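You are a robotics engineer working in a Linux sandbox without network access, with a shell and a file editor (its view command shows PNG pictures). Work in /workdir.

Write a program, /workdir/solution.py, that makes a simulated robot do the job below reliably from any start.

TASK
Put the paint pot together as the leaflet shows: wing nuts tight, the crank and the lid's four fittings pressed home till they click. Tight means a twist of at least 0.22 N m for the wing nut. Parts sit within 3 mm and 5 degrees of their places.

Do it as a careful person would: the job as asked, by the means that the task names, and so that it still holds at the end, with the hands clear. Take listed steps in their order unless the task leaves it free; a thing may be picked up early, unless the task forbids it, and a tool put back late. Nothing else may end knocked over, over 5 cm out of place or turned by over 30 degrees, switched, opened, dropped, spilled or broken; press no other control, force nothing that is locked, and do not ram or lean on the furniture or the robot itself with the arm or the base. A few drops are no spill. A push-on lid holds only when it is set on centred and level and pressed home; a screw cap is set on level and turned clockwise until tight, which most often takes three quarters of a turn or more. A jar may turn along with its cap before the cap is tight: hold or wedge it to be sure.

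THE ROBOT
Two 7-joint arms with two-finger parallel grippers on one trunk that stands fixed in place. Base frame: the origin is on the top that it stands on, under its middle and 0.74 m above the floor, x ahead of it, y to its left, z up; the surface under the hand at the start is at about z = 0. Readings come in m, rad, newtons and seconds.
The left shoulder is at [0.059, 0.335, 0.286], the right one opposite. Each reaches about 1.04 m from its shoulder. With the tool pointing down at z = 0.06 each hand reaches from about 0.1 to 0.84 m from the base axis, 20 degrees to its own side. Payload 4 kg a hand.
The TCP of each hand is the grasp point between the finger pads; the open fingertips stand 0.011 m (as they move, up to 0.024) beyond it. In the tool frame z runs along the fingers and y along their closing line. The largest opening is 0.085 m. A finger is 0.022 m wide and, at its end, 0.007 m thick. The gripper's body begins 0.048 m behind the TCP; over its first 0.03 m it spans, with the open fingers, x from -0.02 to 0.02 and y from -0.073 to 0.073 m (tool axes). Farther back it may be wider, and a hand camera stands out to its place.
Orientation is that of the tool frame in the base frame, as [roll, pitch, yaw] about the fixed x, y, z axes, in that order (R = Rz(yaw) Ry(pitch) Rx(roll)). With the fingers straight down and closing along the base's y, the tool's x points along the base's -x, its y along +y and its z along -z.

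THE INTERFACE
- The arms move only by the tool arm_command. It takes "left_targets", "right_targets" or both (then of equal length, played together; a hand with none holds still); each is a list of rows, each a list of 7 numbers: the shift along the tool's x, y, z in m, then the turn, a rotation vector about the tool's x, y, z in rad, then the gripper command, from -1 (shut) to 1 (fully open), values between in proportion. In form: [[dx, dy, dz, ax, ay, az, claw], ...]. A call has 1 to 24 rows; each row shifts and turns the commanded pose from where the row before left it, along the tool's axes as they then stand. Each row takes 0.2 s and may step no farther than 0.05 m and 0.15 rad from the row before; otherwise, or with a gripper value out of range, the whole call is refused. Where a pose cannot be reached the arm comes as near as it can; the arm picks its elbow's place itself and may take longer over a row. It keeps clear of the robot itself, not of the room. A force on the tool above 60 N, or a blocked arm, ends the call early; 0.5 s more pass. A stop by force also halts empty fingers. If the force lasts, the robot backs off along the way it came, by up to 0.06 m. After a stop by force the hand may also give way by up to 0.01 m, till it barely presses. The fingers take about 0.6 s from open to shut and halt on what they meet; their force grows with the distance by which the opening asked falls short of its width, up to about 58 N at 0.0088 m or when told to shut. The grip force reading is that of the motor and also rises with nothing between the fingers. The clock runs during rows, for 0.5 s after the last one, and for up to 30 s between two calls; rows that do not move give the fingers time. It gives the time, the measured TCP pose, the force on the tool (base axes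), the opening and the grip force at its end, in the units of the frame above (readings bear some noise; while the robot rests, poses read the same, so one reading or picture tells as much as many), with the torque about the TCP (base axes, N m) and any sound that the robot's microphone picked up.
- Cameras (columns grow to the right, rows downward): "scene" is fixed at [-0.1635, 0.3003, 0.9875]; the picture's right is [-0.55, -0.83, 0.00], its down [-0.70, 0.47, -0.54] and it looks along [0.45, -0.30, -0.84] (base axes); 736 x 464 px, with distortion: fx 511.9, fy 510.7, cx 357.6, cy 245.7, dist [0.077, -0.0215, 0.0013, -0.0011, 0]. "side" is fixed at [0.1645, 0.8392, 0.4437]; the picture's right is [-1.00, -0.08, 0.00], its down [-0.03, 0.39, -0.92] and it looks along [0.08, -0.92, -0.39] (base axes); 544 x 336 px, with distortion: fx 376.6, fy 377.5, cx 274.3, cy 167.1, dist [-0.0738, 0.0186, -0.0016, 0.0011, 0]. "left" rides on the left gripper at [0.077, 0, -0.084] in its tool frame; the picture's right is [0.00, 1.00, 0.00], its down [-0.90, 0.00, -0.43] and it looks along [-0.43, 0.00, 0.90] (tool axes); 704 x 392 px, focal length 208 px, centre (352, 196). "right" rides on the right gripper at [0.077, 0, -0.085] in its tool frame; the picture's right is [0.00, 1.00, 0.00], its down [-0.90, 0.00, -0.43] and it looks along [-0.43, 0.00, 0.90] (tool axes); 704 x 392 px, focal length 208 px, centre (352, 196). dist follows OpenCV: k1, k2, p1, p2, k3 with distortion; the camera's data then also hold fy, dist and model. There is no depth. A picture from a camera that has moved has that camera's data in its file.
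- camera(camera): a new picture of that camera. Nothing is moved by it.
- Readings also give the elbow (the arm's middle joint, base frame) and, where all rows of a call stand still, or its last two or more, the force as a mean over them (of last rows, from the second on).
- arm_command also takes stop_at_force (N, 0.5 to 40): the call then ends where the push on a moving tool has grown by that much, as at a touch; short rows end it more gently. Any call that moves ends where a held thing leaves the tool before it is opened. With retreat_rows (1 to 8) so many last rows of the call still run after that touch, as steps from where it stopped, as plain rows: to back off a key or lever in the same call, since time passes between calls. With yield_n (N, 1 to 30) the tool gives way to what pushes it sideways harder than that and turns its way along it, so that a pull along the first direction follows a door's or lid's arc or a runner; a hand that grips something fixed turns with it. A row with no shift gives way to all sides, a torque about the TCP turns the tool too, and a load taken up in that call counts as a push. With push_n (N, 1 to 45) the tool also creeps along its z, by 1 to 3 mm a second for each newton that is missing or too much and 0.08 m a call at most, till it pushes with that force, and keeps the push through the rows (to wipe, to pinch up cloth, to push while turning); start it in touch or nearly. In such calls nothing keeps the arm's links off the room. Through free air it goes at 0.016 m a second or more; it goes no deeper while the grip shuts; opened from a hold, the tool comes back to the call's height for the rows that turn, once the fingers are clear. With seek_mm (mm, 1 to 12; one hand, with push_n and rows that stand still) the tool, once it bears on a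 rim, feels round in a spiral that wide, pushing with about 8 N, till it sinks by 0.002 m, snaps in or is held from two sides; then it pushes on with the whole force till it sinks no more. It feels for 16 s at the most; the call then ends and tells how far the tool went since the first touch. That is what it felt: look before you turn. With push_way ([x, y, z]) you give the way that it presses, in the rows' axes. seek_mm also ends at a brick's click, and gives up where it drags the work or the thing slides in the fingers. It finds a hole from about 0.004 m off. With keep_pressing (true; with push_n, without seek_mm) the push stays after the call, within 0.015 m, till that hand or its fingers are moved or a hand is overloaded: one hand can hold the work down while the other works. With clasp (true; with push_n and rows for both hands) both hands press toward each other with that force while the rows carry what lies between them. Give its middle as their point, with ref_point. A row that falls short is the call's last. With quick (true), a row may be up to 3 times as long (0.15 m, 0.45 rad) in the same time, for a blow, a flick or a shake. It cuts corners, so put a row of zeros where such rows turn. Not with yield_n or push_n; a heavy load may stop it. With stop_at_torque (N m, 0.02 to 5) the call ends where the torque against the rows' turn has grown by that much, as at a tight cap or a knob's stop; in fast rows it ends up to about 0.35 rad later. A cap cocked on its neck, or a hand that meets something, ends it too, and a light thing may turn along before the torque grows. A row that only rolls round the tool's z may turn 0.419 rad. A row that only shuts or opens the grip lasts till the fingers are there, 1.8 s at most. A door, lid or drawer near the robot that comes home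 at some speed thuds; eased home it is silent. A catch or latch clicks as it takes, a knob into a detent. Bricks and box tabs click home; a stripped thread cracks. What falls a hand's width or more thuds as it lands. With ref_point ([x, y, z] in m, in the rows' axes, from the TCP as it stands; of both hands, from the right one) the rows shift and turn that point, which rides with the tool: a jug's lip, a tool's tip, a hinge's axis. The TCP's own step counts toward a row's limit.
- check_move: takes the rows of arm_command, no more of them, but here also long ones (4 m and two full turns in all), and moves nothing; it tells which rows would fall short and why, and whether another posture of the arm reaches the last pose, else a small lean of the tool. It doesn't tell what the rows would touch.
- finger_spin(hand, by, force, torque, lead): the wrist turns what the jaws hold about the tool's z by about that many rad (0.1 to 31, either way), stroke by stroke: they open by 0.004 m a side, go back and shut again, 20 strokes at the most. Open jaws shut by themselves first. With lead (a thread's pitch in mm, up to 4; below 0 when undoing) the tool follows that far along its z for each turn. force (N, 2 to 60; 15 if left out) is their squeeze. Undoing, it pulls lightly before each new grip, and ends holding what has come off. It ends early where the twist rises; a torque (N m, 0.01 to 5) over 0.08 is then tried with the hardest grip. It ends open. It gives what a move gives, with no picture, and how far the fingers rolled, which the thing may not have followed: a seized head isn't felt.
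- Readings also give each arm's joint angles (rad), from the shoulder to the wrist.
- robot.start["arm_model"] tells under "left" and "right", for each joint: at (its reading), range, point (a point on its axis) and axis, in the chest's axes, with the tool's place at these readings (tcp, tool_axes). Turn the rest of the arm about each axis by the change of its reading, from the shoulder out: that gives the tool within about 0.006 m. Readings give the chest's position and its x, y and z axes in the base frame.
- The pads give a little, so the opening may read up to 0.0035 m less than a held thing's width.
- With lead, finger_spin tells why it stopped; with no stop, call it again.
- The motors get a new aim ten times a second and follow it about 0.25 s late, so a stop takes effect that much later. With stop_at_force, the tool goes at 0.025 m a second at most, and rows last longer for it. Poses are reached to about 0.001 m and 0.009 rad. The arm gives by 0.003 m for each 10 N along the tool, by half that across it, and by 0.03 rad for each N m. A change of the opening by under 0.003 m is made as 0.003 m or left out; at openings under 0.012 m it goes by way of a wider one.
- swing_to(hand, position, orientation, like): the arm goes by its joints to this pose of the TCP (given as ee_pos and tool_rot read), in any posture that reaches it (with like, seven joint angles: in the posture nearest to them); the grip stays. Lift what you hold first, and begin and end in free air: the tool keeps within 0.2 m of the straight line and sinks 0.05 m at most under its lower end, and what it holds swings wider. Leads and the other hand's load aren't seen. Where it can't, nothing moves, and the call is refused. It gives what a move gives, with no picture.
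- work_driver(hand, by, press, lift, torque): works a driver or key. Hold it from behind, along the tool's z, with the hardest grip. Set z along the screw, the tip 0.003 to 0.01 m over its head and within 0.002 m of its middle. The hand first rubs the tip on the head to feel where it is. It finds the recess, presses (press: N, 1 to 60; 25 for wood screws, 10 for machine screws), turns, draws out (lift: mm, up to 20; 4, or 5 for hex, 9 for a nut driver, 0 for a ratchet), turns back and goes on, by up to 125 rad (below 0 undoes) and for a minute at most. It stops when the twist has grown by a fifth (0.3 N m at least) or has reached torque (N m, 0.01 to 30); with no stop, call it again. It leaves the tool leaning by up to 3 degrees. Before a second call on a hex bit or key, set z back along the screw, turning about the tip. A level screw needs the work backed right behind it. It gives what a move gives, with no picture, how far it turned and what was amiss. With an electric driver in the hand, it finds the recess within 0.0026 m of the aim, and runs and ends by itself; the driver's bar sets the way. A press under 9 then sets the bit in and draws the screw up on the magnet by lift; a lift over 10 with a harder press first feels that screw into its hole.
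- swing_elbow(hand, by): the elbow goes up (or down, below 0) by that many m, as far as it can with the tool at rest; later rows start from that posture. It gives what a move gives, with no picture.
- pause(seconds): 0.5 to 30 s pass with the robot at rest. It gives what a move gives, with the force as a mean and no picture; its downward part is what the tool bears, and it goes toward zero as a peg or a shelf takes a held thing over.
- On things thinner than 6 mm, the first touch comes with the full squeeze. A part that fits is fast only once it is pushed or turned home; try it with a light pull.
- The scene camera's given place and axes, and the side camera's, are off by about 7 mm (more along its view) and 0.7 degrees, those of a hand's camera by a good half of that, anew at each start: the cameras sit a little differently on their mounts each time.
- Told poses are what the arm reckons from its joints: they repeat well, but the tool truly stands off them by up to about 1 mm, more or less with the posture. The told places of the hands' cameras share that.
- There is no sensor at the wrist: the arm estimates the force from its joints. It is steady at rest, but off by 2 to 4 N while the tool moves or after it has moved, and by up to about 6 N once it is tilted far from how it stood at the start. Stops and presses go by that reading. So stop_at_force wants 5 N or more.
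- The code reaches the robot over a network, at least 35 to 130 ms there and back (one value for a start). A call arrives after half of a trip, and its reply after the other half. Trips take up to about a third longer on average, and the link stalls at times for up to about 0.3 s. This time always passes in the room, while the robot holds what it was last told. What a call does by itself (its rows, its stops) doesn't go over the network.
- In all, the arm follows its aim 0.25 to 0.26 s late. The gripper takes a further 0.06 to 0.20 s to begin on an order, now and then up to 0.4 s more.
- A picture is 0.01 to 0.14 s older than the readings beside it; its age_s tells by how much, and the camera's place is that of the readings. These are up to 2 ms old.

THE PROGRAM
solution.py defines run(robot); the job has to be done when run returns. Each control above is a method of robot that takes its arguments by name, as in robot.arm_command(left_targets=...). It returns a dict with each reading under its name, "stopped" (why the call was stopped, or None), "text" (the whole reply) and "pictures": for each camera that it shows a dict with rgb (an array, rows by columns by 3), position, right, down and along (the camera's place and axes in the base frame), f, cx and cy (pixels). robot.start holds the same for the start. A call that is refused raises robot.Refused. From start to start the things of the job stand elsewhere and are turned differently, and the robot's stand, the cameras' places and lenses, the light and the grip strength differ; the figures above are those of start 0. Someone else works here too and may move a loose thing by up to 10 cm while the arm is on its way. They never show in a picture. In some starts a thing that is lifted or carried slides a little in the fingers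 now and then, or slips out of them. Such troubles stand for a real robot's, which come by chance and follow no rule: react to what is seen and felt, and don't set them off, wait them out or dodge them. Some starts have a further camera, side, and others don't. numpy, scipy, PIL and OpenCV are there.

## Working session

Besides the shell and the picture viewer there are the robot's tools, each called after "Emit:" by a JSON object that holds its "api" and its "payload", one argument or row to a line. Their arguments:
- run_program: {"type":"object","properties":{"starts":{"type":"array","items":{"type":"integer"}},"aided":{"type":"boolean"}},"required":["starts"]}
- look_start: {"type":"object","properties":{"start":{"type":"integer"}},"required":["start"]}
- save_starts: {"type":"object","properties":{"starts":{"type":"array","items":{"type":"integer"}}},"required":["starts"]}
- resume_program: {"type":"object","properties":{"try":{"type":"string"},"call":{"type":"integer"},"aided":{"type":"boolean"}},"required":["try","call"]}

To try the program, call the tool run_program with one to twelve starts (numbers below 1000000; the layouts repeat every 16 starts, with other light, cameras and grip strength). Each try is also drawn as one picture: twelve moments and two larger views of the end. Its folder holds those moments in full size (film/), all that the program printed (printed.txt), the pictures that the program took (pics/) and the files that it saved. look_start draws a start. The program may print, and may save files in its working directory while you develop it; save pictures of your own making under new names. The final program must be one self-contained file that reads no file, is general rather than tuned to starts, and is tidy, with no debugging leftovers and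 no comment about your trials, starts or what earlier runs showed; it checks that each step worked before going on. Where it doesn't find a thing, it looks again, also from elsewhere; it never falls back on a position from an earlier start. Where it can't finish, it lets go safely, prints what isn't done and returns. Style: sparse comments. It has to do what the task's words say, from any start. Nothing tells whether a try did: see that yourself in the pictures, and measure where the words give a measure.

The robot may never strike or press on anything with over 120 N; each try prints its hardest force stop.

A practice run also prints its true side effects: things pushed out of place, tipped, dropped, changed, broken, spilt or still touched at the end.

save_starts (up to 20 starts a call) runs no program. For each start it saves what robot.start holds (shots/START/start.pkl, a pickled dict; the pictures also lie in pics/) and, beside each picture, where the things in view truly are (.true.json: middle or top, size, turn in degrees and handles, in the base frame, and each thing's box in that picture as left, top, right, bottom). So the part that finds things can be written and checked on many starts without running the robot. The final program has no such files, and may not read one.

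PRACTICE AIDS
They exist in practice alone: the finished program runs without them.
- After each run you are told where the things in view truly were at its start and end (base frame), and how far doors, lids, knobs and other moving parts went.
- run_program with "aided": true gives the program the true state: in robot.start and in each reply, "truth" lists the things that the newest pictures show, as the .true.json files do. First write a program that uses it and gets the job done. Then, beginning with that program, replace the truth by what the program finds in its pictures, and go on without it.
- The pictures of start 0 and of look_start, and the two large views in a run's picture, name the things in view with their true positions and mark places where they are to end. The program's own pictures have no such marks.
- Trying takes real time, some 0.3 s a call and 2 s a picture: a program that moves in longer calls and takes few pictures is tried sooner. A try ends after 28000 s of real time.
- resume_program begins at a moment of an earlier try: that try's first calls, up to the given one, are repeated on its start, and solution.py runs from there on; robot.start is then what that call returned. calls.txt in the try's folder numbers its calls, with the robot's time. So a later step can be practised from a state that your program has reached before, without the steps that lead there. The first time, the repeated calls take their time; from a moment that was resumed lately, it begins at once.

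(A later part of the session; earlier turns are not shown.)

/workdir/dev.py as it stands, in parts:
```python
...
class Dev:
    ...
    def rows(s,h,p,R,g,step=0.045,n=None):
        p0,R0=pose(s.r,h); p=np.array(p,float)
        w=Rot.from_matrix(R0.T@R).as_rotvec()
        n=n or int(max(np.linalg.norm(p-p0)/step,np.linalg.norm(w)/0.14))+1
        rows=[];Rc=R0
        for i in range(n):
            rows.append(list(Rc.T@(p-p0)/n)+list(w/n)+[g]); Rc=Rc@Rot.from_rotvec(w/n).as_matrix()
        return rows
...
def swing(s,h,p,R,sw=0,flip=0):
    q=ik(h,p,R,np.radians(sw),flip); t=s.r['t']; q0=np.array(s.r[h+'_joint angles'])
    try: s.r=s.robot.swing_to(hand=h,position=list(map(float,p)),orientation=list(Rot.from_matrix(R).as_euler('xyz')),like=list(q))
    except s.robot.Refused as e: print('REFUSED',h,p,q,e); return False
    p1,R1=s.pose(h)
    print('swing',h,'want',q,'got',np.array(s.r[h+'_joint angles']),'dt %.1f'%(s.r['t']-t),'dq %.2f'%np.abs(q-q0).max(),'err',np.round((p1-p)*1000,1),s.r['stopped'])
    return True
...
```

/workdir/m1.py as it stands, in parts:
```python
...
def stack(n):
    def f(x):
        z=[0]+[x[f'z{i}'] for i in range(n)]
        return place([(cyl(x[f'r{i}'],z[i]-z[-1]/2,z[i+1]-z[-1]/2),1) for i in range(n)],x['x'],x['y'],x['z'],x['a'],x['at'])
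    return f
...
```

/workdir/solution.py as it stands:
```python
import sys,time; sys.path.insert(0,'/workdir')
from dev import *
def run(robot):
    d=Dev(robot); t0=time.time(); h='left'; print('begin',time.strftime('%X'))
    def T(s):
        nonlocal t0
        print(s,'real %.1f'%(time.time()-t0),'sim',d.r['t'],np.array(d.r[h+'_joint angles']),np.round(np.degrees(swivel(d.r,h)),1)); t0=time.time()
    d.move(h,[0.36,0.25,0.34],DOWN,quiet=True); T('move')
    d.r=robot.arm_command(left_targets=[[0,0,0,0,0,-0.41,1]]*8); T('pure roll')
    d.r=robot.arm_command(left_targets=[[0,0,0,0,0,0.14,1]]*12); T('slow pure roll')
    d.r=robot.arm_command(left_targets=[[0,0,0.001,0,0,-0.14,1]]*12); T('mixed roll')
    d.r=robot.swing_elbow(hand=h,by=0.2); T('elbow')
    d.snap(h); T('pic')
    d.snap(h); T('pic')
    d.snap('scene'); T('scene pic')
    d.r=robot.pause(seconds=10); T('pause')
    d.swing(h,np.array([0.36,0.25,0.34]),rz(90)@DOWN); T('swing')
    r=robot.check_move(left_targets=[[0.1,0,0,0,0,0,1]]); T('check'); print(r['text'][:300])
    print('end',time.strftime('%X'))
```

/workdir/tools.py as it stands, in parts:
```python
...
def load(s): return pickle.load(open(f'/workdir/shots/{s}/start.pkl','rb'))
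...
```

```bash
cd /workdir
python3 - <<'E'
from tools import *
for s in range(16):
    r=load(s); m=r['arm_model']
    print(s,r['chest position'],np.round(m['left']['joints'][1]['point'],3) if isinstance(m['left'],dict) and 'joints' in m['left'] else '',r['left_ee_pos'],r['left_tool_rot'],r['right_ee_pos'],r['right_tool_rot'],list(r['pictures']))
print(m['left']); print([k for k in r])
E
python3 - <<'E'
import sys; sys.path.insert(0,'/workdir')
from tools import *
import glob
p=json.load(open('runs/009_start0/pics/'+sorted(f for f in os.listdir('runs/009_start0/pics') if f.endswith('scene.json'))[0])); print(p)
E
```

```text
0 [0.0, -0.0001, 0.2859]  [0.3865, 0.25, 0.34] [3.14, 0.0, -3.14] [0.3599, -0.1087, 0.3941] [-3.141, 0.0, -3.141] ['scene', 'right', 'left', 'side']
1 [-0.0002, -0.0001, 0.2859]  [0.4148, 0.1983, 0.3595] [3.141, 0.0, -3.141] [0.3501, -0.1383, 0.3781] [-3.141, 0.0, 3.141] ['scene', 'right', 'left', 'side']
2 [0.0002, -0.0001, 0.2858]  [0.4295, 0.3339, 0.3978] [3.141, 0.002, -3.141] [0.3678, -0.0789, 0.3842] [-3.141, 0.0, -3.141] ['scene', 'right', 'left', 'side']
3 [0.0001, -0.0001, 0.2858]  [0.4288, 0.1662, 0.302] [3.141, 0.0, 3.142] [0.4236, -0.1799, 0.343] [3.142, 0.0, -3.141] ['scene', 'right', 'left', 'side']
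4 [0.0003, 0.0002, 0.2858]  [0.5378, 0.0784, 0.353] [3.141, 0.0, 3.142] [0.4588, -0.2918, 0.3368] [3.14, 0.0, 3.14] ['scene', 'right', 'left', 'side']
5 [0.0001, -0.0001, 0.2859]  [0.3598, 0.1105, 0.364] [3.14, 0.0, 3.138] [0.4959, -0.2229, 0.3118] [3.141, 0.002, -3.14] ['scene', 'right', 'left', 'side']
6 [0.0001, 0.0, 0.2858]  [0.3557, 0.2909, 0.3932] [3.141, 0.0, -3.142] [0.3739, -0.0425, 0.3427] [3.141, 0.0, 3.141] ['scene', 'right', 'left', 'side']
7 [-0.0, 0.0, 0.2859]  [0.4491, 0.3061, 0.3566] [3.141, 0.0, -3.141] [0.3745, -0.0356, 0.2995] [3.142, 0.002, -3.142] ['scene', 'right', 'left', 'side']
8 [-0.0001, -0.0002, 0.2859]  [0.4028, 0.223, 0.3153] [3.14, 0.0, 3.14] [0.4523, -0.083, 0.3073] [3.142, 0.0, 3.142] ['scene', 'right', 'left', 'side']
9 [-0.0001, -0.0001, 0.2859]  [0.3551, 0.2921, 0.3531] [-3.138, -0.002, -3.141] [0.3685, -0.0738, 0.4023] [3.142, 0.0, 3.141] ['scene', 'right', 'left', 'side']
10 [-0.0, 0.0001, 0.286]  [0.4554, 0.2961, 0.3289] [3.141, 0.0, 3.141] [0.3643, -0.0956, 0.3536] [-3.14, 0.0, 3.14] ['scene', 'right', 'left', 'side']
11 [-0.0, 0.0001, 0.2857]  [0.4109, 0.2075, 0.3507] [3.141, 0.002, -3.141] [0.4332, -0.1535, 0.3501] [3.141, 0.0, 3.142] ['scene', 'right', 'left', 'side']
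12 [0.0, -0.0001, 0.2858]  [0.3587, 0.2874, 0.3729] [-3.141, -0.002, -3.141] [0.3756, -0.0256, 0.3452] [-3.141, 0.0, 3.14] ['scene', 'right', 'left', 'side']
13 [0.0, 0.0002, 0.2859]  [0.4368, 0.3236, 0.3524] [-3.141, 0.0, 3.141] [0.3758, -0.0051, 0.3436] [-3.141, 0.0, 3.141] ['scene', 'right', 'left', 'side']
14 [0.0001, 0.0002, 0.2857]  [0.4255, 0.1737, 0.3545] [3.141, 0.0, -3.142] [0.3551, -0.124, 0.3948] [3.142, 0.003, 3.142] ['scene', 'right', 'left', 'side']
15 [0.0002, -0.0, 0.2859]  [0.3211, 0.1953, 0.3906] [-3.141, 0.0, 3.14] [0.4382, -0.1387, 0.3537] [3.142, 0.0, 3.141] ['scene', 'right', 'left', 'side']
{'at': [0.50964, -0.04922, 0.0356, 1.63921, 0.00175, 1.55212, 2.66843], 'range': [[-3.05433, 3.05433], [-2.19911, 2.19911], [-3.05433, 3.05433], [0.03491, 2.53073], [-3.05433, 3.05433], [-2.04204, 2.04204], [-3.05433, 3.05433]], 'point': [[0.06, 0.33, -0.1283], [0.0626, 0.3347, 0.0], [0.0567, 0.3453, 0.2102], [0.0448, 0.3447, 0.4203], [0.2273, 0.2438, 0.4163], [0.3214, 0.1953, 0.4143], [0.3212, 0.1952, 0.2468]], 'axis': [[0.0, 0.0, -1.0], [0.4878, 0.8729, 0.0], [-0.0429, 0.024, 0.9988], [0.4566, 0.8897, -0.0017], [0.8895, -0.4565, -0.0193], [0.4566, 0.8897, 0.0], [-0.0005, 0.0003, -1.0]], 'slides': [False, False, False, False, False, False, False], 'tcp': [0.3212, 0.1953, 0.1048], 'tool_axes': [[-1.0, 0.001, 0.0005], [0.001, 1.0, 0.0003], [-0.0005, 0.0003, -1.0]]}
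['stopped', 'text', 't', 'left_ee_pos', 'left_tool_rot', 'left_force', 'left_torque', 'left_finger_gap', 'left_grasp_force', 'left_joint angles', 'left_elbow', 'right_ee_pos', 'right_tool_rot', 'right_force', 'right_torque', 'right_finger_gap', 'right_grasp_force', 'right_joint angles', 'right_elbow', 'chest position', 'chest axes', 'pictures', 'arm_model']
{'position': [-0.1635, 0.3003, 0.9875], 'right': [-0.5539, -0.8326, 0.0], 'down': [-0.7001, 0.4657, -0.5412], 'along': [0.4506, -0.2998, -0.8409], 'f': 511.9, 'cx': 357.6, 'cy': 245.7, 'fy': 510.7, 'dist': [0.077, -0.0215, 0.0013, -0.0011, 0], 'model': 'radial', 'age_s': 0.109}
```

```bash
mkdir -p /workdir/src && cd /workdir && cat > src/a_geometry.py <<'E'
"""Puts the paint pot together in the order of the leaflet."""
from functools import lru_cache
from itertools import product
from types import SimpleNamespace

import cv2
import numpy as np
from scipy.spatial.transform import Rotation

MM = 0.001
DEG = np.pi / 180
X, Y, Z = range(3)
UP = np.array([0.0, 0.0, 1.0])
norm, inv = np.linalg.norm, np.linalg.inv


class Setback(Exception):
    """A step went wrong in a way that another try may mend."""


# ---------------------------------------------------------------- geometry

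def shift(offset):
    offset = np.asarray(offset, float)
    pose = np.tile(np.eye(4), offset.shape[:-1] + (1, 1))
    pose[..., :3, 3] = offset
    return pose


def rise(height):
    return shift(np.multiply.outer(height, UP))


def spin(axis, angle):
    angle = np.asarray(angle, float)
    pose = np.tile(np.eye(4), angle.shape + (1, 1))
    i, j = (axis + 1) % 3, (axis + 2) % 3
    pose[..., i, i] = pose[..., j, j] = np.cos(angle)
    pose[..., j, i], pose[..., i, j] = np.sin(angle), -np.sin(angle)
    return pose


def screw(step):
    """The pose of a shift (first three numbers) and a rotation vector (last three)."""
    pose = shift(step[:3])
    pose[:3, :3] = Rotation.from_rotvec(step[3:]).as_matrix()
    return pose


def unscrew(pose):
    return np.r_[pose[:3, 3], Rotation.from_matrix(pose[:3, :3]).as_rotvec()]


def apply(pose, points):
    return points @ np.swapaxes(pose[..., :3, :3], -1, -2) + pose[..., None, :3, 3]


def between(start, end, count):
    step = unscrew(inv(start) @ end)
    return np.array([start @ screw(step * share) for share in np.linspace(0, 1, count)])


def aimed(origin, direction):
    """A pose at origin whose z points along direction."""
    x, y, z = direction
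    return shift(origin) @ spin(Z, np.arctan2(y, x)) @ spin(Y, np.arctan2(np.hypot(x, y), z))


def heading(pose):
    return np.arctan2(pose[1, 0], pose[0, 0])


def lean(pose):
    return np.arccos(np.clip(pose[..., 2, 2], -1, 1))


def wrap(angle):
    return (angle + np.pi) % (2 * np.pi) - np.pi


def circle(count):
    return np.arange(count) * 2 * np.pi / count


class Piece:
    """A prism of one tone, round (outline: radius) or convex, perhaps bored. Sizes in mm."""

    def __init__(self, tone, outline, bottom, top, at=(0, 0), bore=0, frame=np.eye(4)):
        self.tone, self.bore, self.half = tone, bore * MM, (top - bottom) / 2 * MM
        self.frame = frame @ shift(np.r_[at, (bottom + top) / 2] * MM)
        self.inverse = inv(self.frame)
        self.round = np.isscalar(outline)
        if self.round:
            self.radius = outline * MM
            angles = circle(24 if outline < 12 else 64)
            rim = self.radius * np.c_[np.cos(angles), np.sin(angles)]
        else:
            rim = np.array(outline) * MM
            sides = np.roll(rim, -1, 0) - rim
            self.normals = sides[:, ::-1] * [1, -1] / norm(sides, axis=1)[:, None]
            self.offsets = (self.normals * rim).sum(1)
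        self.corners = apply(self.frame, np.array(
            [(x, y, z) for z in (-self.half, self.half) for x, y in rim]))
        self.middle = self.corners.mean(0)
        self.reach = norm(self.corners - self.middle, axis=1).max()

    def distance(self, points):
        local = apply(self.inverse, points)
        if self.round:
            radial = np.hypot(local[:, 0], local[:, 1])
            side = radial - self.radius
            if self.bore:
                side = np.maximum(side, self.bore - radial)
        else:
            side = (local[:, :2] @ self.normals.T - self.offsets).max(1)
        cap = np.abs(local[:, 2]) - self.half
        return (np.hypot(np.maximum(side, 0), np.maximum(cap, 0))
                + np.minimum(np.maximum(side, cap), 0))

    def skin(self):
        rims = self.corners.reshape(2, -1, 3)[:, ::2 if self.round else 1]
        return np.linspace(rims[0], rims[1], 2 + int(self.half / 0.008)).reshape(-1, 3)


def box(tone, x, y, z, **options):
    return Piece(tone, [(x[0], y[0]), (x[1], y[0]), (x[1], y[1]), (x[0], y[1])], *z, **options)


def rod(start, end, radius):
    line = np.subtract(end, start)
    return Piece(None, radius / MM, 0, norm(line) / MM, frame=aimed(start, line))


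class Body:
    """Pieces that move together. Its pose is None while it isn't known where it is."""

    def __init__(self, name, pieces, pose=None):
        self.name, self.pieces, self.pose = name, pieces, pose
        self.corners = np.vstack([piece.corners for piece in pieces])
        self.middle = (self.corners.min(0) + self.corners.max(0)) / 2
        self.reach = norm(self.corners - self.middle, axis=1).max()

    def centre(self, pose=None):
        return apply(self.pose if pose is None else pose, self.middle[None])[0]


def distances(bodies, points, radii=0.0, limit=0.05):
    """Room between spheres and the nearest of the bodies, up to limit."""
    flat = points.reshape(-1, 3)
    radii = np.broadcast_to(radii, points.shape[:-1]).ravel()
    room = np.full(len(flat), limit)
    low, high = flat.min(0), flat.max(0)
    slack = radii.max() + limit
    for body in bodies:
        centre = body.centre()
        if norm(centre - np.clip(centre, low, high)) > body.reach + slack:
            continue
        local = apply(inv(body.pose), flat)
        square = (local * local).sum(1)
        for piece in body.pieces:
            apart = square - 2 * local @ piece.middle + piece.middle @ piece.middle
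            near = np.flatnonzero(apart < (piece.reach + radii + limit) ** 2)
            if len(near):
                room[near] = np.minimum(room[near], piece.distance(local[near]) - radii[near])
    return room.reshape(points.shape[:-1])
E
cat > src/d_arm.py <<'E'


# ---------------------------------------------------------------- the arms

LINKS = 0.4208, 0.3143, 0.3095
LIMITS = np.array([3.05, 2.2, 3.05, 2.53, 3.05, 2.04, 3.05])
SWIVELS = np.repeat([0, 15, -15, 30, -30, 50, -50, 70, -70], 2) * DEG
WRIST_SIDES = np.tile([1, -1], len(SWIVELS) // 2)
WIDEST = 0.0853
DOWN = spin(Y, np.pi)
LENS = shift([0.077, 0, -0.0845]) @ spin(Y, -25.5 * DEG)


def fingertip(gap):
    """How far the fingertips stand beyond the TCP."""
    return np.sqrt(0.0575 ** 2 - (gap / 2 - 0.0057) ** 2) - 0.033


@lru_cache(maxsize=None)
def hand_spheres(gap_mm):
    """The hand, with camera and wrist, as centres and radii in the tool frame."""
    inner, tip = gap_mm / 2, fingertip(gap_mm * MM) / MM
    knuckle = inner + 25.5, tip - 51
    finger = [(x, inner + 3.75, tip - z, 3.75) for x in (-7.2, -2.4, 2.4, 7.2)
              for z in range(4, 35, 5)]
    finger += [(x, inner + y, tip, 0) for x in (-11, 11) for y in (0, 7.5)]
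    for start, end, xs, radius in (((inner + 8, tip - 34), knuckle, (-6, 6), 7.5),
                                   (knuckle, (62, -63.5 - 0.28 * gap_mm), (-6, 6), 8),
                                   ((inner + 7.5, tip - 44.5), (13, -77.5), (-13, 0, 13), 6.5)):
        finger += [(x, y, z, radius) for x in xs for y, z in np.linspace(start, end, 4)]
    rest = [(0, y, -81, 20) for y in (-25, 0, 25)]
    rest += [(26 * np.cos(a), 26 * np.sin(a), -90, 13) for a in circle(8)]
    rest += [(0, 0, -112, 40), (0, 0, -135, 40), (-46, 0, -92, 18), (-46, 0, -112, 18)]
    rest += [(82, 0, -94, 23), (55, 0, -100, 15)] + [(68, y, -160, 25) for y in (-28, 0, 28)]
    rest += [(0, 0, z, 52) for z in (-175, -210, -245, -280)]
    spheres = np.vstack([finger, np.array(finger) * [1, -1, 1, 1], rest]) * MM
    return spheres[:, :3], spheres[:, 3]


def hand_room(bodies, tools, gap, limit=0.05):
    centres, radii = hand_spheres(round(gap / MM))
    return distances(bodies, apply(tools, centres), radii, limit).min(-1)


class Arm:
    def __init__(self, cell, name):
        self.cell, self.name = cell, name
        self.side = 1 if name == "left" else -1
        self.signs = np.array([-1, 1, 1, 1, 1, 1, 1] if name == "left" else [1, 1, -1, 1, -1, 1, -1])
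        self.shoulder = np.array([0.06, 0.33 * self.side, 0.286])
        self.claw = 1.0
        self.load = self.grip = None

    def reading(self, what):
        return np.array(self.cell.state[f"{self.name}_{what}"])

    @property
    def joints(self):
        return self.reading("joint angles") * self.signs

    @property
    def gap(self):
        return float(self.reading("finger_gap"))

    @property
    def tool(self):
        pose = shift(self.reading("ee_pos"))
        pose[:3, :3] = Rotation.from_euler("xyz", self.reading("tool_rot")).as_matrix()
        return pose

    def forward(self, joints):
        """Elbow, wrist and tool pose."""
        q = np.moveaxis(joints, -1, 0)
        elbow = shift(self.shoulder) @ spin(Z, q[0]) @ spin(Y, q[1]) @ rise(LINKS[0])
        wrist = elbow @ spin(Z, q[2]) @ spin(Y, q[3]) @ rise(LINKS[1])
        tool = wrist @ spin(Z, q[4]) @ spin(Y, q[5]) @ spin(Z, q[6] + np.pi) @ rise(LINKS[2])
        return elbow[..., :3, 3], wrist[..., :3, 3], tool

    def solve(self, tools):
        """Joint angles for each elbow swivel and wrist side (first axis) and each tool pose."""
        wrist = tools[:, :3, 3] - LINKS[2] * tools[:, :3, 2] - self.shoulder
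        span = norm(wrist, axis=1)[:, None]
        along = wrist / span
        upward = UP - along * along[:, 2:]
        upward /= norm(upward, axis=1)[:, None]
        foot = np.minimum((LINKS[0] ** 2 - LINKS[1] ** 2 + span ** 2) / (2 * span), LINKS[0])
        swivel = SWIVELS[:, None, None]
        elbow = foot * along + np.sqrt(LINKS[0] ** 2 - foot ** 2) * (
            np.cos(swivel) * upward + np.sin(swivel) * np.cross(along, upward))
        side = np.where((elbow * wrist)[..., :2].sum(-1) < 0, -1, 1)
        q1 = np.arctan2(side * elbow[..., 1], side * elbow[..., 0])
        q2 = side * np.arctan2(np.hypot(elbow[..., 0], elbow[..., 1]), elbow[..., 2])
        upper = spin(Z, q1) @ spin(Y, q2)
        fore = ((wrist - elbow)[..., None, :] @ upper[..., :3, :3])[..., 0, :]
        q3 = np.arctan2(fore[..., 1], fore[..., 0])
        q4 = np.arctan2(np.hypot(fore[..., 0], fore[..., 1]), fore[..., 2])
        left = np.swapaxes(upper @ spin(Z, q3) @ spin(Y, q4), -1, -2)[..., :3, :3] @ tools[:, :3, :3]
        side = WRIST_SIDES[:, None]
        q5 = np.arctan2(side * left[..., 1, 2], side * left[..., 0, 2])
        q6 = side * np.arccos(np.clip(left[..., 2, 2], -1, 1))
        q7 = np.arctan2(-side * left[..., 2, 1], side * left[..., 2, 0])
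        joints = np.stack([q1, q2, q3, q4, q5, q6, q7], -1)
        joints[:, span[:, 0] > LINKS[0] + LINKS[1] - 0.015] = 9
        return joints

    def as_body(self):
        elbow, wrist, tool = self.forward(self.joints)
        hand = box(None, (-60, 105), (-75, 75), (-190, 25), frame=tool)
        return Body(self.name, [rod(self.shoulder, elbow + 0.15 * (elbow - self.shoulder), 0.07),
                                rod(elbow, wrist + 0.2 * (wrist - elbow), 0.065),
                                rod(wrist, tool[:3, 3] - 0.1 * tool[:3, 2], 0.055), hand], np.eye(4))

    def link_room(self, bodies, joints):
        elbow, wrist, tool = self.forward(joints)
        upper = np.linspace(0.6 * self.shoulder + 0.4 * elbow, elbow, 4, axis=-2)
        fore = np.linspace(elbow, wrist, 5, axis=-2)[..., 1:, :]
        hand = apply(tool, np.array([[0, 0, -0.02], [0.03, 0, -0.1], [0.02, 0, -0.18]]))
        folded = norm(upper[..., None, :] - hand[..., None, :, :], axis=-1).min((-1, -2)) - 0.15
        return np.minimum(distances(bodies, np.concatenate([upper, fore], -2), 0.066).min(-1), folded)

    def strain(self, joints):
        """What speaks against each posture along a path; inf where it can't follow."""
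        spare = (LIMITS - np.abs(joints)).min((1, 2))
        jumps = np.abs(np.diff(joints, axis=1)).max((1, 2), initial=0)
        straight = np.abs(joints[..., 5]).min(1)
        cost = (np.abs(SWIVELS) + 3 * np.maximum(0.5 - spare, 0) + 4 * np.maximum(0.45 - straight, 0)
                + 0.15 * np.abs(joints[..., 4]).max(1) + 0.3 * (WRIST_SIDES < 0))
        return np.where((spare > 0.12) & (jumps < 0.7), cost, np.inf)

    def posture(self, path):
        """The handiest posture in which the tool can follow a path, as cost and joint angles."""
        joints = self.solve(np.array(path))
        cost = self.strain(joints) + 0.1 * np.abs(joints[:, 0] - self.joints).max(1)
        order = [k for k in np.argsort(cost) if np.isfinite(cost[k])]
        if order:
            room = self.link_room(self.cell.obstacles(self), joints[order]).min(1)
            for k, spare in zip(order, room):
                if spare > 0.02:
                    return SimpleNamespace(cost=cost[k], joints=joints[k, 0], tool=path[0])
        return None

    def room(self, joints):
        bodies = self.cell.obstacles(self)
        tools = self.forward(joints)[2]
        room = np.minimum(self.link_room(bodies, joints), hand_room(bodies, tools, self.gap))
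        if self.load:
            room = np.minimum(room, distances(bodies, apply(tools @ self.grip, self.load.skin)).min(-1))
        return room

    def can_swing(self, start, end, margin):
        turns = np.abs(end - start)
        joints = np.linspace(start, end, int(turns @ [40, 40, 30, 30, 20, 20, 8]) + 2)
        track = self.forward(joints)[2][:, :3, 3]
        if (norm(track - np.linspace(track[0], track[-1], len(track)), axis=1).max() > 0.17
                or track[:, 2].min() < min(track[0, 2], track[-1, 2]) - 0.04):
            return False
        room = self.room(joints)
        ends = np.minimum(room[0] + 0.1 * norm(track - track[0], axis=1),
                          room[-1] + 0.1 * norm(track - track[-1], axis=1))
        return bool((room >= np.minimum(margin, ends - 0.002)).all())

    def routes(self, goal):
        """Lists of postures that lead to the goal without touching anything."""
        start = self.joints
        if self.can_swing(start, goal, 0.025):
            yield [goal]
        ends = [self.forward(joints)[2] for joints in (start, goal)]
        lifted = []
        for joints, tool in zip((start, goal), ends):
            options = self.solve(rise([0.04, 0.1, 0.18, 0.26]) @ tool)
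            nearest = np.abs(options - joints).sum(2).argmin(0)
            lifted.append([q for q in options[nearest, range(4)] if (np.abs(q) < LIMITS - 0.05).all()])
        vias = [[q] for q in lifted[0] + lifted[1]] + [list(pair) for pair in product(*lifted)]
        spread = self.cell.random.normal(size=(150, 7)) * [0.4, 0.3, 0.4, 0.4, 0.4, 0.4, 0.2]
        for middle in (start + goal) / 2 + spread:
            if (np.abs(middle) < LIMITS - 0.1).all() and middle[3] > 0.3:
                vias += [[middle], lifted[0][1:2] + [middle] + lifted[1][1:2]]
        vias.sort(key=lambda via: np.abs(np.diff([start, *via, goal], axis=0)).max(1).sum() + 0.4 * len(via))
        for via in vias:
            legs = zip([start, *via], [*via, goal])
            if all(self.can_swing(a, b, 0.025) for a, b in legs):
                yield via + [goal]

    def order(self, control, **arguments):
        reply = self.cell.state = getattr(self.cell.robot, control)(**arguments)
        return reply

    def travel(self, posture):
        """Goes through free air to a planned posture."""
        for _ in range(4):
            route = next(self.routes(posture.joints), None)
            if route is None:
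                break
            try:
                for joints in route:
                    tool = self.forward(joints)[2]
                    reply = self.order(
                        "swing_to", hand=self.name, position=tool[:3, 3].tolist(),
                        orientation=Rotation.from_matrix(tool[:3, :3]).as_euler("xyz").tolist(),
                        like=(joints * self.signs).tolist())
                    if reply["stopped"]:
                        raise Setback(f"the {self.name} arm was stopped: {reply['stopped']}")
                return
            except self.cell.robot.Refused as refusal:
                print("REFUSED", refusal)  #DEBUG
                self.line(rise(0.03) @ self.tool)
        raise Setback(f"no free way for the {self.name} arm")

    def rows(self, rows, **options):
        for first in range(0, len(rows), 24):
            batch = [[*map(float, row), self.claw] for row in rows[first:first + 24]]
            reply = self.order("arm_command", **{f"{self.name}_targets": batch}, **options)
            if reply["stopped"]:
                break
        return reply

    def line(self, goal, step=0.03, **options):
        """Moves the tool straight to a pose; tells why it stopped early, if it did."""
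        whole = unscrew(inv(self.tool) @ goal)
        path = between(self.tool, goal, int(max(norm(whole[:3]) / step, norm(whole[3:]) / 0.12)) + 2)
        return self.rows([unscrew(inv(a) @ b) for a, b in zip(path, path[1:])], **options)["stopped"]

    def settle(self, goal, step=0.03):
        for _ in range(3):
            stopped = self.line(goal, step)
            miss = unscrew(inv(self.tool) @ goal)
            if stopped or norm(miss[:3]) > 0.01:
                raise Setback(f"the {self.name} hand fell short: {stopped}")
            if norm(miss[:3]) < 0.0005 and norm(miss[3:]) < 0.008:
                break

    def open_to(self, gap):
        self.claw = float(np.clip(2 * gap / WIDEST - 1, -1, 1))
        self.rows([np.zeros(6)])
E
cat > build.sh <<'E'
#!/bin/bash
# build.sh [extra.py] : dev build (with debug lines); build.sh final : tidy build
cd /workdir
if [ "$1" = final ]; then cat src/[a-e]_*.py | grep -v '#DEBUG' > solution.py
else cat src/[a-e]_*.py "$@" > solution.py; fi
python3 -m py_compile solution.py && wc -l solution.py
E
chmod +x build.sh; ls runs/009_start0/pics runs/009_start0/film
```

```text
runs/009_start0/film:
00_64s.png
01_74s.png
02_88s.png
03_94s.png
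04_106s.png
05_112s.png
06_126s.png
07_141s.png
08_160s.png
09_161s.png
10_164s.png
11_166s.png

runs/009_start0/pics:
119_scene.json
119_scene.png
121_scene.json
121_scene.png
136_scene.json
136_scene.png
138_right.json
138_right.png
142_right.json
142_right.png
144_right.json
144_right.png
146_scene.json
146_scene.png
151_right.json
151_right.png
152_scene.json
152_scene.png
154_right.json
154_right.png
155_scene.json
155_scene.png
157_right.json
157_right.png
158_scene.json
158_scene.png
160_scene.json
160_scene.png
```

```bash
cd /workdir && cat > src/b_models.py <<'E'


# ---------------------------------------------------------------- the things (sizes in mm)

STUDS = [76 * np.array([np.cos(a * DEG), np.sin(a * DEG)]) for a in (180, 55, -55)]
PORTS = {"black": (46, 0), "white": (-1.6, 44), "red": (-36.2, 25), "blue": (-23, -39.8)}
WING = [(6.6, 2), (17, 6), (18.6, 18), (16.2, 21.5), (9, 21.5), (6.3, 12)]
BOARD_TOP = 0.012


class Part(Body):
    """A loose thing. Its origin is the middle of its underside as it stands in the pot.

    holds: where the pads may meet it, as point, width and closing directions about its z.
    """

    def __init__(self, name, pieces, holds=(), marks=(), round_=True):
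        super().__init__(name, pieces)
        self.holds, self.marks, self.round = holds, marks, round_
        self.skin = np.vstack([piece.skin() for piece in pieces])
        self.seat = None


def hole(radius, height, at=(0, 0)):
    return Piece("hole", radius, height - 0.01, height, at)


def across(height, width):
    return [((0, 0, height), width, a) for a in circle(24)]


def by_wall(radius, height, width):
    return [((radius * np.cos(a), radius * np.sin(a), height), width, a + turn)
            for a in circle(24) for turn in (0, np.pi)]


def both_ways(point, width):
    return [(point, width, 0), (point, width, np.pi)]


def make_parts():
    pot = Part("pot", [Piece("grey", 88, 94, 100, bore=57.5), Piece("red", 62, 10, 94, bore=57.5),
                       Piece("black", 72, 0, 10)] + [Piece("steel", 4, 100, 132, at) for at in STUDS],
               round_=False)
    lid = Part("lid", [Piece("grey", 88, 0, 6), Piece("grey", 15, 6, 36, bore=4.3)]
               + [Piece(tone, 9, 6, 15.5, at, 4.4) for tone, at in PORTS.items()],
               across(28, 30), [hole(4.5, 6, at) for at in STUDS], round_=False)
    parts = [
        pot, lid,
        Part("liner", [Piece("white", 55, 0, 97, bore=51)], by_wall(53, 93, 4)),
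        Part("stirrer", [Piece("black", 30, 0, 12, bore=27), Piece("steel", 4, 0, 154)], across(144, 8)),
        Part("gasket", [Piece("blue", 67, 0, 6, bore=55)], by_wall(61, 3, 12)),
        Part("tube", [Piece("steel", 4, 0, 90), Piece("white", 9, 90, 108), Piece("steel", 5, 108, 120)],
             across(101, 18)),
        Part("coupler", [Piece("brass", 4, 0, 12), Piece("blue", 9, 12, 30), Piece("brass", 5, 30, 42)],
             across(24, 18)),
        Part("valve", [Piece("brass", 4, 0, 12), Piece("brass", 6.7, 12, 27), Piece("red", 8.5, 27, 38)],
             across(32, 17)),
        Part("gauge", [Piece("brass", 4, 0, 12), Piece("brass", 7, 12, 24), Piece("black", 20, 24, 40),
                       Piece("white", 18.4, 39.9, 40.1)], across(33, 40)),
        Part("crank", [Piece("black", 10, 0, 19), box("black", (0, 43), (-6.3, 6.3), (12, 18.5)),
                       Piece("wood", 8, 18.5, 42, (36, 0))],
             both_ways((36, 0, 33), 16), round_=False),
    ]
    for number in (1, 2, 3):
        parts.append(Part(f"washer {number}", [Piece("white", 11, 0, 4, bore=4.5)], across(2, 22)))
        wings = [Piece("brass", WING, -1.5, 1.5, frame=spin(Z, a) @ spin(X, np.pi / 2)) for a in (0, np.pi)]
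        parts.append(Part(f"nut {number}", [Piece("brass", 7.7, 0, 10, bore=4), *wings],
                          both_ways((0, 0, 17), 37), round_=False))
    return {part.name: part for part in parts}


def make_bench():
    """The board with its holders and what stands round it, from where the pot first stands."""
    holders = [box("wood", (66, 104), (-359, -321), (12, 61)), box("wood", (-30, 150), (357, 393), (12, 40))]
    holders += [Piece("wood", 4, 12, 30, (x, y)) for x in (-125, -70) for y in (150, 205, 260)]
    holders += [box("wood", (-140, 0), (y - 6, y + 6), (12, 22)) for y in (-355, -305)]
    holders += [box("wood", (-30, 150), (y - 6, y + 6), (12, 22)) for y in (195, 265)]
    holders += [box("wood", (-110, -90), (345, 395), (12, 40))]
    slope = shift([0.186, 0, 0.012]) @ spin(Y, 36 * DEG)
    return Body("bench", holders + [
        box(None, (-180, 390), (-505, 475), (-50, 12)),
        box(None, (0, 300), (-212, 212), (0, 330), frame=slope),
        box(None, (370, 900), (-1000, 1000), (0, 60)),
        box(None, (415, 900), (-1000, 1000), (0, 1500)),
        box(None, (-900, 900), (-900, -560), (0, 1500))])


def make_stand():
    pieces = [box(None, (-1000, 1000), (-1000, 1000), (-100, 0)), Piece(None, 52, 0, 110),
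              box(None, (-95, 85), (-40, 40), (95, 155)), rod((0.012, 0, 0.1), (-0.176, 0, 0.8), 0.035)]
    return Body("stand", pieces + [Piece(None, 55, 0, 345, (60, y)) for y in (330, -330)], np.eye(4))
E
cat > tmp/exp_base.py <<'E'


import pickle, time
np.set_printoptions(precision=4, suppress=True, linewidth=200)
class Cell:
    def __init__(self, robot):
        self.robot, self.state = robot, robot.start
        self.random = np.random.default_rng(0)
        self.parts, self.bench, self.stand = make_parts(), make_bench(), make_stand()
        self.arms = [Arm(self, "left"), Arm(self, "right")]
        for a in self.arms: a.claw = float(np.clip(2*a.gap/WIDEST-1,-1,1))
        self.shots=[]
    def obstacles(self, arm, without=()):
        loose = [p for p in self.parts.values() if p.pose is not None and p is not arm.load and p not in without]
        return [self.stand, self.bench, *loose] + [a.as_body() for a in self.arms if a is not arm]
    def snap(s,cam,tag=''):
        r=s.robot.camera(camera=cam)
        s.shots.append(dict(tag=tag,cam=cam,pic=r['pictures'][cam],truth=r.get('truth'),state={k:v for k,v in s.state.items() if k not in('pictures','truth')}))
        pickle.dump(s.shots,open('shots.pkl','wb'))
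        return r
    def tell(s,*names,cam='scene',near=None):
        r=s.snap(cam); out=[t for t in r['truth'] if t['name'] in names and (near is None or norm(np.array(t['centre'][:2])-near[:2])<0.06)]
        for t in out: print('   TRUE',t['name'],t['centre'],t['yaw'],t['tilt'],t['foot_top_z'])
        return out
def say(arm,tag=''):
    r=arm.cell.state; extra=[l for l in r['text'].split('\n') if not l.startswith(('left','right','chest','t:','stops so'))]
    print(tag,'t',r['t'],arm.tool[:3,3],'F',arm.reading('force'),'T',arm.reading('torque'),'gap',arm.gap,'q7 %.2f'%arm.joints[6],extra)
def go(arm,*path):
    dense=np.concatenate([between(a,b,4) for a,b in zip(path,path[1:])]) if len(path)>1 else path
    p=arm.posture(dense)
    if p is None: raise Setback('no posture')
    t=time.process_time(); arm.travel(p); print('  go',arm.name,p.joints.round(2),'got',arm.joints.round(2),'t',arm.cell.state['t'],'cpu %.1f'%(time.process_time()-t))
def eye(target,yaw,dist,tilt=0):
    R=spin(Z,yaw*DEG)@spin(Y,tilt*DEG)@DOWN; L=R@LENS
    return shift(np.array(target)-L[:3,2]*dist-L[:3,3])@R
def start0(c):
    P=np.array([0.37,-0.145,0]); p=c.parts; c.bench.pose=shift(P)
    p['pot'].pose=shift(P+UP*0.012); p['lid'].pose=shift(P+UP*0.118); p['stirrer'].pose=shift(P+UP*0.024)
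    p['tube'].pose=shift([0.455,-0.485,0.012]); p['gauge'].pose=shift([0.183,0.186,0])
    def lying(n,c_,az,h,roll=90): p[n].pose=shift(c_)@spin(Z,az*DEG)@spin(Y,np.pi/2)@spin(Z,roll*DEG)@rise(-h)
    lying('nut 1',[0.29,-0.316,0.02],93,0.01075); lying('nut 2',[0.161,-0.249,0.008],109,0.01075); lying('nut 3',[0.168,0.13,0.008],124,0.01075)
    lying('valve',[0.225,0.277,0.02],-42,0.019); lying('coupler',[0.365,0.355,0.009],-33,0.021)
    p['crank'].pose=shift([0.485,0.308,0.021])@spin(Z,20*DEG)@spin(Y,np.pi/2)@spin(Z,np.pi/2)@shift([-0.017,0,-0.021])
    for i,s in enumerate(STUDS): p[f'washer {i+1}'].pose=shift(P+np.r_[s*MM,0.124])
    return P
E
cat > tmp/e1.py <<'E'
def run(robot):
    c=Cell(robot); P=start0(c); L,R=c.arms
    L.open_to(0.0853); R.open_to(0.0853)
    for tg,yaw,d,tilt in [((0.43,0.085,0.02),90,0.22,0),((0.43,0.085,0.02),170,0.22,0),((0.43,0.085,0.02),30,0.22,0),((0.3,0.2,0.02),30,0.22,0),((0.3,0.2,0.02),100,0.22,0),((0.4,0.23,0.02),160,0.22,0),((0.4,0.23,0.02),100,0.22,-15),((0.37,-0.145,0.06),90,0.3,-30)]:
        try: go(L,eye(tg,yaw,d,tilt)); c.snap('left')
        except Setback as e: print(e,tg,yaw)
    go(L,shift([0.4,0.35,0.3])@spin(Z,1.57)@DOWN)
    for tg,yaw,d,tilt in [((0.3,-0.475,0.02),-90,0.22,0),((0.3,-0.475,0.02),-170,0.22,0),((0.3,-0.475,0.02),-250,0.22,0),((0.37,-0.145,0.06),-90,0.27,-25),((0.37,-0.145,0.06),-60,0.27,25)]:
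        try: go(R,eye(tg,yaw,d,tilt)); c.snap('right')
        except Setback as e: print(e,tg,yaw)
E
cat > tmp/dry.py <<'E'
# dry run of solution.py against a purely kinematic fake robot
import sys,pickle,numpy as np; sys.path.insert(0,'/workdir')
import solution as S
from scipy.spatial.transform import Rotation as Rot
class Fake:
    class Refused(Exception): pass
    def __init__(s,start):
        s.start=start; s.st=dict(start); s.arm={n:S.Arm(None,n) for n in('left','right')}
    def put(s,h,q):
        a=s.arm[h]; T=a.forward(q)[2]; s.st=dict(s.st); s.st[h+'_joint angles']=list(q*a.signs); s.st[h+'_ee_pos']=list(T[:3,3]); s.st[h+'_tool_rot']=list(Rot.from_matrix(T[:3,:3]).as_euler('xyz')); s.st['stopped']=None
    def swing_to(s,hand,position,orientation,like):
        d=np.abs(np.array(like)-s.st[hand+'_joint angles']).max(); s.put(hand,np.array(like)*s.arm[hand].signs); s.st['t']=round(s.st['t']+0.5+3*d,1); return s.st
    def arm_command(s,left_targets=None,right_targets=None,**k):
        h='left' if left_targets else 'right'; a=s.arm[h]; q=np.array(s.st[h+'_joint angles'])*a.signs; T=a.forward(q)[2]
        for r in left_targets or right_targets:
            T=T@S.screw(np.array(r[:6]))
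            for _ in range(4):
                F=a.forward(np.vstack([q,q+np.eye(7)*1e-5]))[2]; J=np.array([S.unscrew(S.inv(F[0])@f)/1e-5 for f in F[1:]]).T
                q=q+J.T@np.linalg.solve(J@J.T+1e-6*np.eye(6),S.unscrew(S.inv(F[0])@T))
        if (np.abs(q)>S.LIMITS).any(): print('LIMIT',h,q.round(2))
        s.put(h,q); s.st[h+'_finger_gap']=(r[6]+1)/2*0.0853; s.st['t']=round(s.st['t']+0.5+0.2*len(left_targets or right_targets),1); return s.st
    def camera(s,camera): return {'pictures':{camera:None},'truth':[]}
    def finger_spin(s,**k): return s.st
    def pause(s,**k): return s.st
if __name__=='__main__':
    st=pickle.load(open(sys.argv[1],'rb'))
    if isinstance(st,list): st=st[-1]['state']
    import os; os.chdir('/tmp')
    S.run(Fake(st))
E
./build.sh tmp/exp_base.py tmp/e1.py && python3 tmp/dry.py runs/008_start0/shots.pkl
```

```text
546 solution.py
  go left [-0.62  0.54 -0.    1.74  0.    0.86  0.95] got [-0.62  0.54 -0.    1.74  0.    0.86  0.95] t 117.8 cpu 0.8
  go left [-0.57  0.55  0.    1.72 -0.    0.87 -0.39] got [-0.57  0.55  0.    1.72 -0.    0.87 -0.39] t 122.3 cpu 0.0
  go left [-0.62  0.5  -0.    1.8   0.    0.84  2.  ] got [-0.62  0.5  -0.    1.8   0.    0.84  2.  ] t 130.0 cpu 0.0
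  go left [-0.55  0.19 -0.    2.33  0.    0.62  2.06] got [-0.55  0.19 -0.    2.33  0.    0.62  2.06] t 132.1 cpu 0.0
  go left [-0.55  0.23 -0.    2.27  0.    0.64  0.85] got [-0.55  0.23 -0.    2.27  0.    0.64  0.85] t 136.2 cpu 0.0
  go left [-0.29  0.39  0.    2.01 -0.    0.74  0.06] got [-0.29  0.39  0.    2.01 -0.    0.74  0.06] t 139.1 cpu 0.0
  go left [-0.56  0.52 -0.    1.86  0.24  0.95  0.68] got [-0.56  0.52 -0.    1.86  0.24  0.95  0.68] t 141.5 cpu 0.0
no posture (0.37, -0.145, 0.06) 90
  go left [0.06 0.1  0.   1.78 0.   1.26 1.63] got [0.06 0.1  0.   1.78 0.   1.26 1.63] t 144.8 cpu 0.0
  go right [-0.49  0.21 -0.    2.31 -0.    0.63 -2.06] got [-0.49  0.21 -0.    2.31 -0.    0.63 -2.06] t 151.3 cpu 0.1
  go right [-0.5   0.25 -0.    2.24 -0.    0.65 -0.68] got [-0.5   0.25 -0.    2.24 -0.    0.65 -0.68] t 155.9 cpu 0.0
  go right [-0.58  0.25  0.    2.24  0.    0.65  0.64] got [-0.58  0.25  0.    2.24  0.    0.65  0.64] t 160.4 cpu 0.0
  go right [ 0.93  0.63  0.    1.46 -0.26  1.41 -0.55] got [ 0.93  0.63  0.    1.46 -0.26  1.41 -0.55] t 165.9 cpu 0.6
  go right [ 0.11  0.33 -0.    1.86  0.43  1.17 -2.2 ] got [ 0.11  0.33 -0.    1.86  0.43  1.17 -2.2 ] t 171.8 cpu 0.3
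```

Emit:
{"api": "resume_program", "payload": {
  "try": "008_start0",
  "call": 98,
  "aided": true
}}

```text
start 0: the program ran to its end; ended at 177 s after 30 calls; force stops 1, the hardest at 79 N; side effects: none; picture: runs/011_start0/film.png
truly, at the start (base frame, m): pot liner middle [0.455, -0.345, 0.061], turned -90.0 degrees; paint stirrer middle [0.161, -0.068, 0.077], turned -130.0 degrees; lid gasket middle [0.3, -0.475, 0.025], turned -90.0 degrees; pot lid middle [0.43, 0.085, 0.04], turned -90.0 degrees; nylon washer middle [0.245, 0.005, 0.023], turned -90.0 degrees; nylon washer middle [0.245, 0.06, 0.023], turned -90.0 degrees; nylon washer middle [0.245, 0.115, 0.023], turned -90.0 degrees; wing nut middle [0.292, -0.316, 0.02], turned -177.0 degrees; wing nut middle [0.161, -0.249, 0.008], turned -161.0 degrees; wing nut middle [0.168, 0.13, 0.008], turned -146.0 degrees; pressure gauge middle [0.183, 0.186, 0.02], turned -109.0 degrees; relief valve middle [0.227, 0.278, 0.02], turned 128.0 degrees; air coupler middle [0.365, 0.355, 0.009], turned 57.0 degrees; pickup tube middle [0.455, -0.485, 0.072], turned -90.0 degrees; stirrer crank middle [0.485, 0.308, 0.021], turned 110.0 degrees; paint pot middle [0.37, -0.145, 0.078], turned -90.0 degrees
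truly, at the end (base frame, m): pot liner middle [0.372, -0.159, 0.069], turned -84.0 degrees; paint stirrer middle [0.372, -0.158, 0.101], turned -128.0 degrees; pot lid middle [0.371, -0.159, 0.136], turned -83.0 degrees; nylon washer middle [0.297, -0.168, 0.126], turned 160.0 degrees; nylon washer middle [0.407, -0.092, 0.126], turned 164.0 degrees; nylon washer middle [0.422, -0.215, 0.126], turned 163.0 degrees; wing nut middle [0.29, -0.316, 0.02], turned -177.0 degrees; wing nut middle [0.161, -0.249, 0.008], turned -161.0 degrees; wing nut middle [0.168, 0.13, 0.008], turned -146.0 degrees; pressure gauge middle [0.183, 0.186, 0.02], turned -109.0 degrees; relief valve middle [0.225, 0.276, 0.02], turned -156.0 degrees; air coupler middle [0.365, 0.355, 0.009], turned 57.0 degrees; pickup tube middle [0.455, -0.485, 0.072], turned -90.0 degrees; stirrer crank middle [0.485, 0.308, 0.021], turned 110.0 degrees; paint pot middle [0.372, -0.159, 0.078], turned -83.0 degrees; pot board middle [0.48, -0.145, 0.036], turned -90.0 degrees
the left arm was stopped: stopped (left hand): the force on the tool passed its limit at 79 N (the readings are from after the stop); the commanded pose is now the measured one (0.43, 0.085, 0.02) 90
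  go left [-0.57  0.55  0.    1.72 -0.    0.87 -0.39] got [-0.57  0.55  0.    1.72 -0.    0.87 -0.39] t 123.7 cpu 0.5
  go left [-0.62  0.5  -0.    1.8   0.    0.84  2.  ] got [-0.62  0.5   0.    1.8  -0.    0.83  2.  ] t 131.4 cpu 0.0
  go left [-0.55  0.19 -0.    2.33  0.    0.62  2.06] got [-0.52  0.19 -0.03  2.33  0.01  0.62  2.06] t 133.6 cpu 0.0
  go left [-0.55  0.23 -0.    2.27  0.    0.64  0.85] got [-0.56  0.23  0.02  2.27 -0.01  0.64  0.87] t 137.9 cpu 0.0
  go left [-0.29  0.39  0.    2.01 -0.    0.74  0.06] got [-0.28  0.39  0.    2.01 -0.01  0.74  0.08] t 141.0 cpu 0.0
  go left [-0.56  0.52 -0.    1.86  0.24  0.95  0.68] got [-0.54  0.52 -0.02  1.86  0.26  0.96  0.67] t 143.8 cpu 0.0
no posture (0.37, -0.145, 0.06) 90
  go left [0.06 0.1  0.   1.78 0.   1.26 1.63] got [0.03 0.1  0.04 1.78 0.   1.26 1.63] t 147.3 cpu 0.0
  go right [-0.49  0.21 -0.    2.31 -0.    0.63 -2.06] got [-0.51  0.21  0.02  2.3  -0.    0.63 -2.07] t 153.5 cpu 0.1
  go right [-0.5   0.25 -0.    2.24 -0.    0.65 -0.68] got [-0.5   0.25 -0.02  2.24  0.01  0.65 -0.7 ] t 158.3 cpu 0.0
  go right [-0.58  0.25  0.    2.24  0.    0.65  0.64] got [-0.57  0.25 -0.02  2.24  0.    0.65  0.63] t 162.9 cpu 0.0
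  go right [ 0.93  0.63  0.    1.46 -0.26  1.41 -0.55] got [ 0.94  0.63 -0.02  1.46 -0.25  1.41 -0.56] t 170.0 cpu 1.0
  go right [ 0.11  0.33 -0.    1.86  0.43  1.17 -2.2 ] got [ 0.09  0.34  0.03  1.85  0.42  1.17 -2.19] t 176.5 cpu 0.2
```

```bash
cd /workdir && sed -n 96,104p runs/011_start0/calls.txt | cut -c1-400; cat > tmp/t.py <<'E'
import sys; sys.path.insert(0,'/workdir'); sys.path.insert(0,'/workdir/tmp')
from dry import *
from solution import *
st=pickle.load(open('runs/008_start0/shots.pkl','rb'))[-1]['state']
c=Cell(Fake(st)); start0(c); L=c.arms[0]
print(L.joints,L.tool[:3,3],L.gap); c.state['left_finger_gap']=0.0853
T=eye((0.43,0.085,0.02),90,0.22); p=L.posture([T]); r=next(L.routes(p.joints)); print(np.array(r))
for a,b in zip([L.joints]+r,r):
    q=np.linspace(a,b,12); print(np.c_[L.forward(q)[2][:,:3,3],L.room(q)])
E
python3 tmp/t.py
```

```text
96 110.0 s arm_command
97 111.7 s arm_command
98 111.7 s camera
99 113.1 s arm_command
100 114.3 s arm_command
101 117.2 s swing_to
102 120.9 s swing_to
103 123.7 s swing_to
104 123.8 s camera
[-0.963  0.902 -0.066  0.764  0.054  1.478  1.433] [ 0.4134 -0.2061  0.2084] 0.0304
[[-0.7296  1.0878 -0.0587  1.0346  0.1529  0.9284  1.0786]
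 [-0.6174  0.5359 -0.      1.7422  0.      0.8635  0.9534]]
[[ 0.4156 -0.2052  0.2079  0.0234]
 [ 0.432  -0.2007  0.1894  0.0238]
 [ 0.448  -0.1953  0.1709  0.0243]
 [ 0.4634 -0.189   0.1525  0.0105]
 [ 0.4783 -0.1819  0.1341 -0.0029]
 [ 0.4926 -0.174   0.1159 -0.0067]
 [ 0.5062 -0.1654  0.0978 -0.009 ]
 [ 0.5192 -0.1561  0.0798 -0.0057]
 [ 0.5314 -0.1462  0.062   0.0025]
 [ 0.5428 -0.1356  0.0444 -0.0149]
 [ 0.5534 -0.1246  0.027  -0.0338]
 [ 0.5632 -0.1131  0.0098 -0.0396]]
[[ 0.5632 -0.1131  0.0098 -0.0396]
 [ 0.5556 -0.0983  0.0241 -0.0355]
 [ 0.5471 -0.083   0.0378 -0.0232]
 [ 0.5377 -0.0672  0.0511 -0.0082]
 [ 0.5274 -0.051   0.0638  0.0073]
 [ 0.5162 -0.0344  0.0759  0.0222]
 [ 0.5041 -0.0177  0.0874  0.0218]
 [ 0.4911 -0.0007  0.0982  0.0217]
 [ 0.4771  0.0163  0.1083  0.022 ]
 [ 0.4623  0.0334  0.1177  0.0227]
 [ 0.4466  0.0504  0.1263  0.0237]
 [ 0.43    0.0673  0.1341  0.0251]]
```

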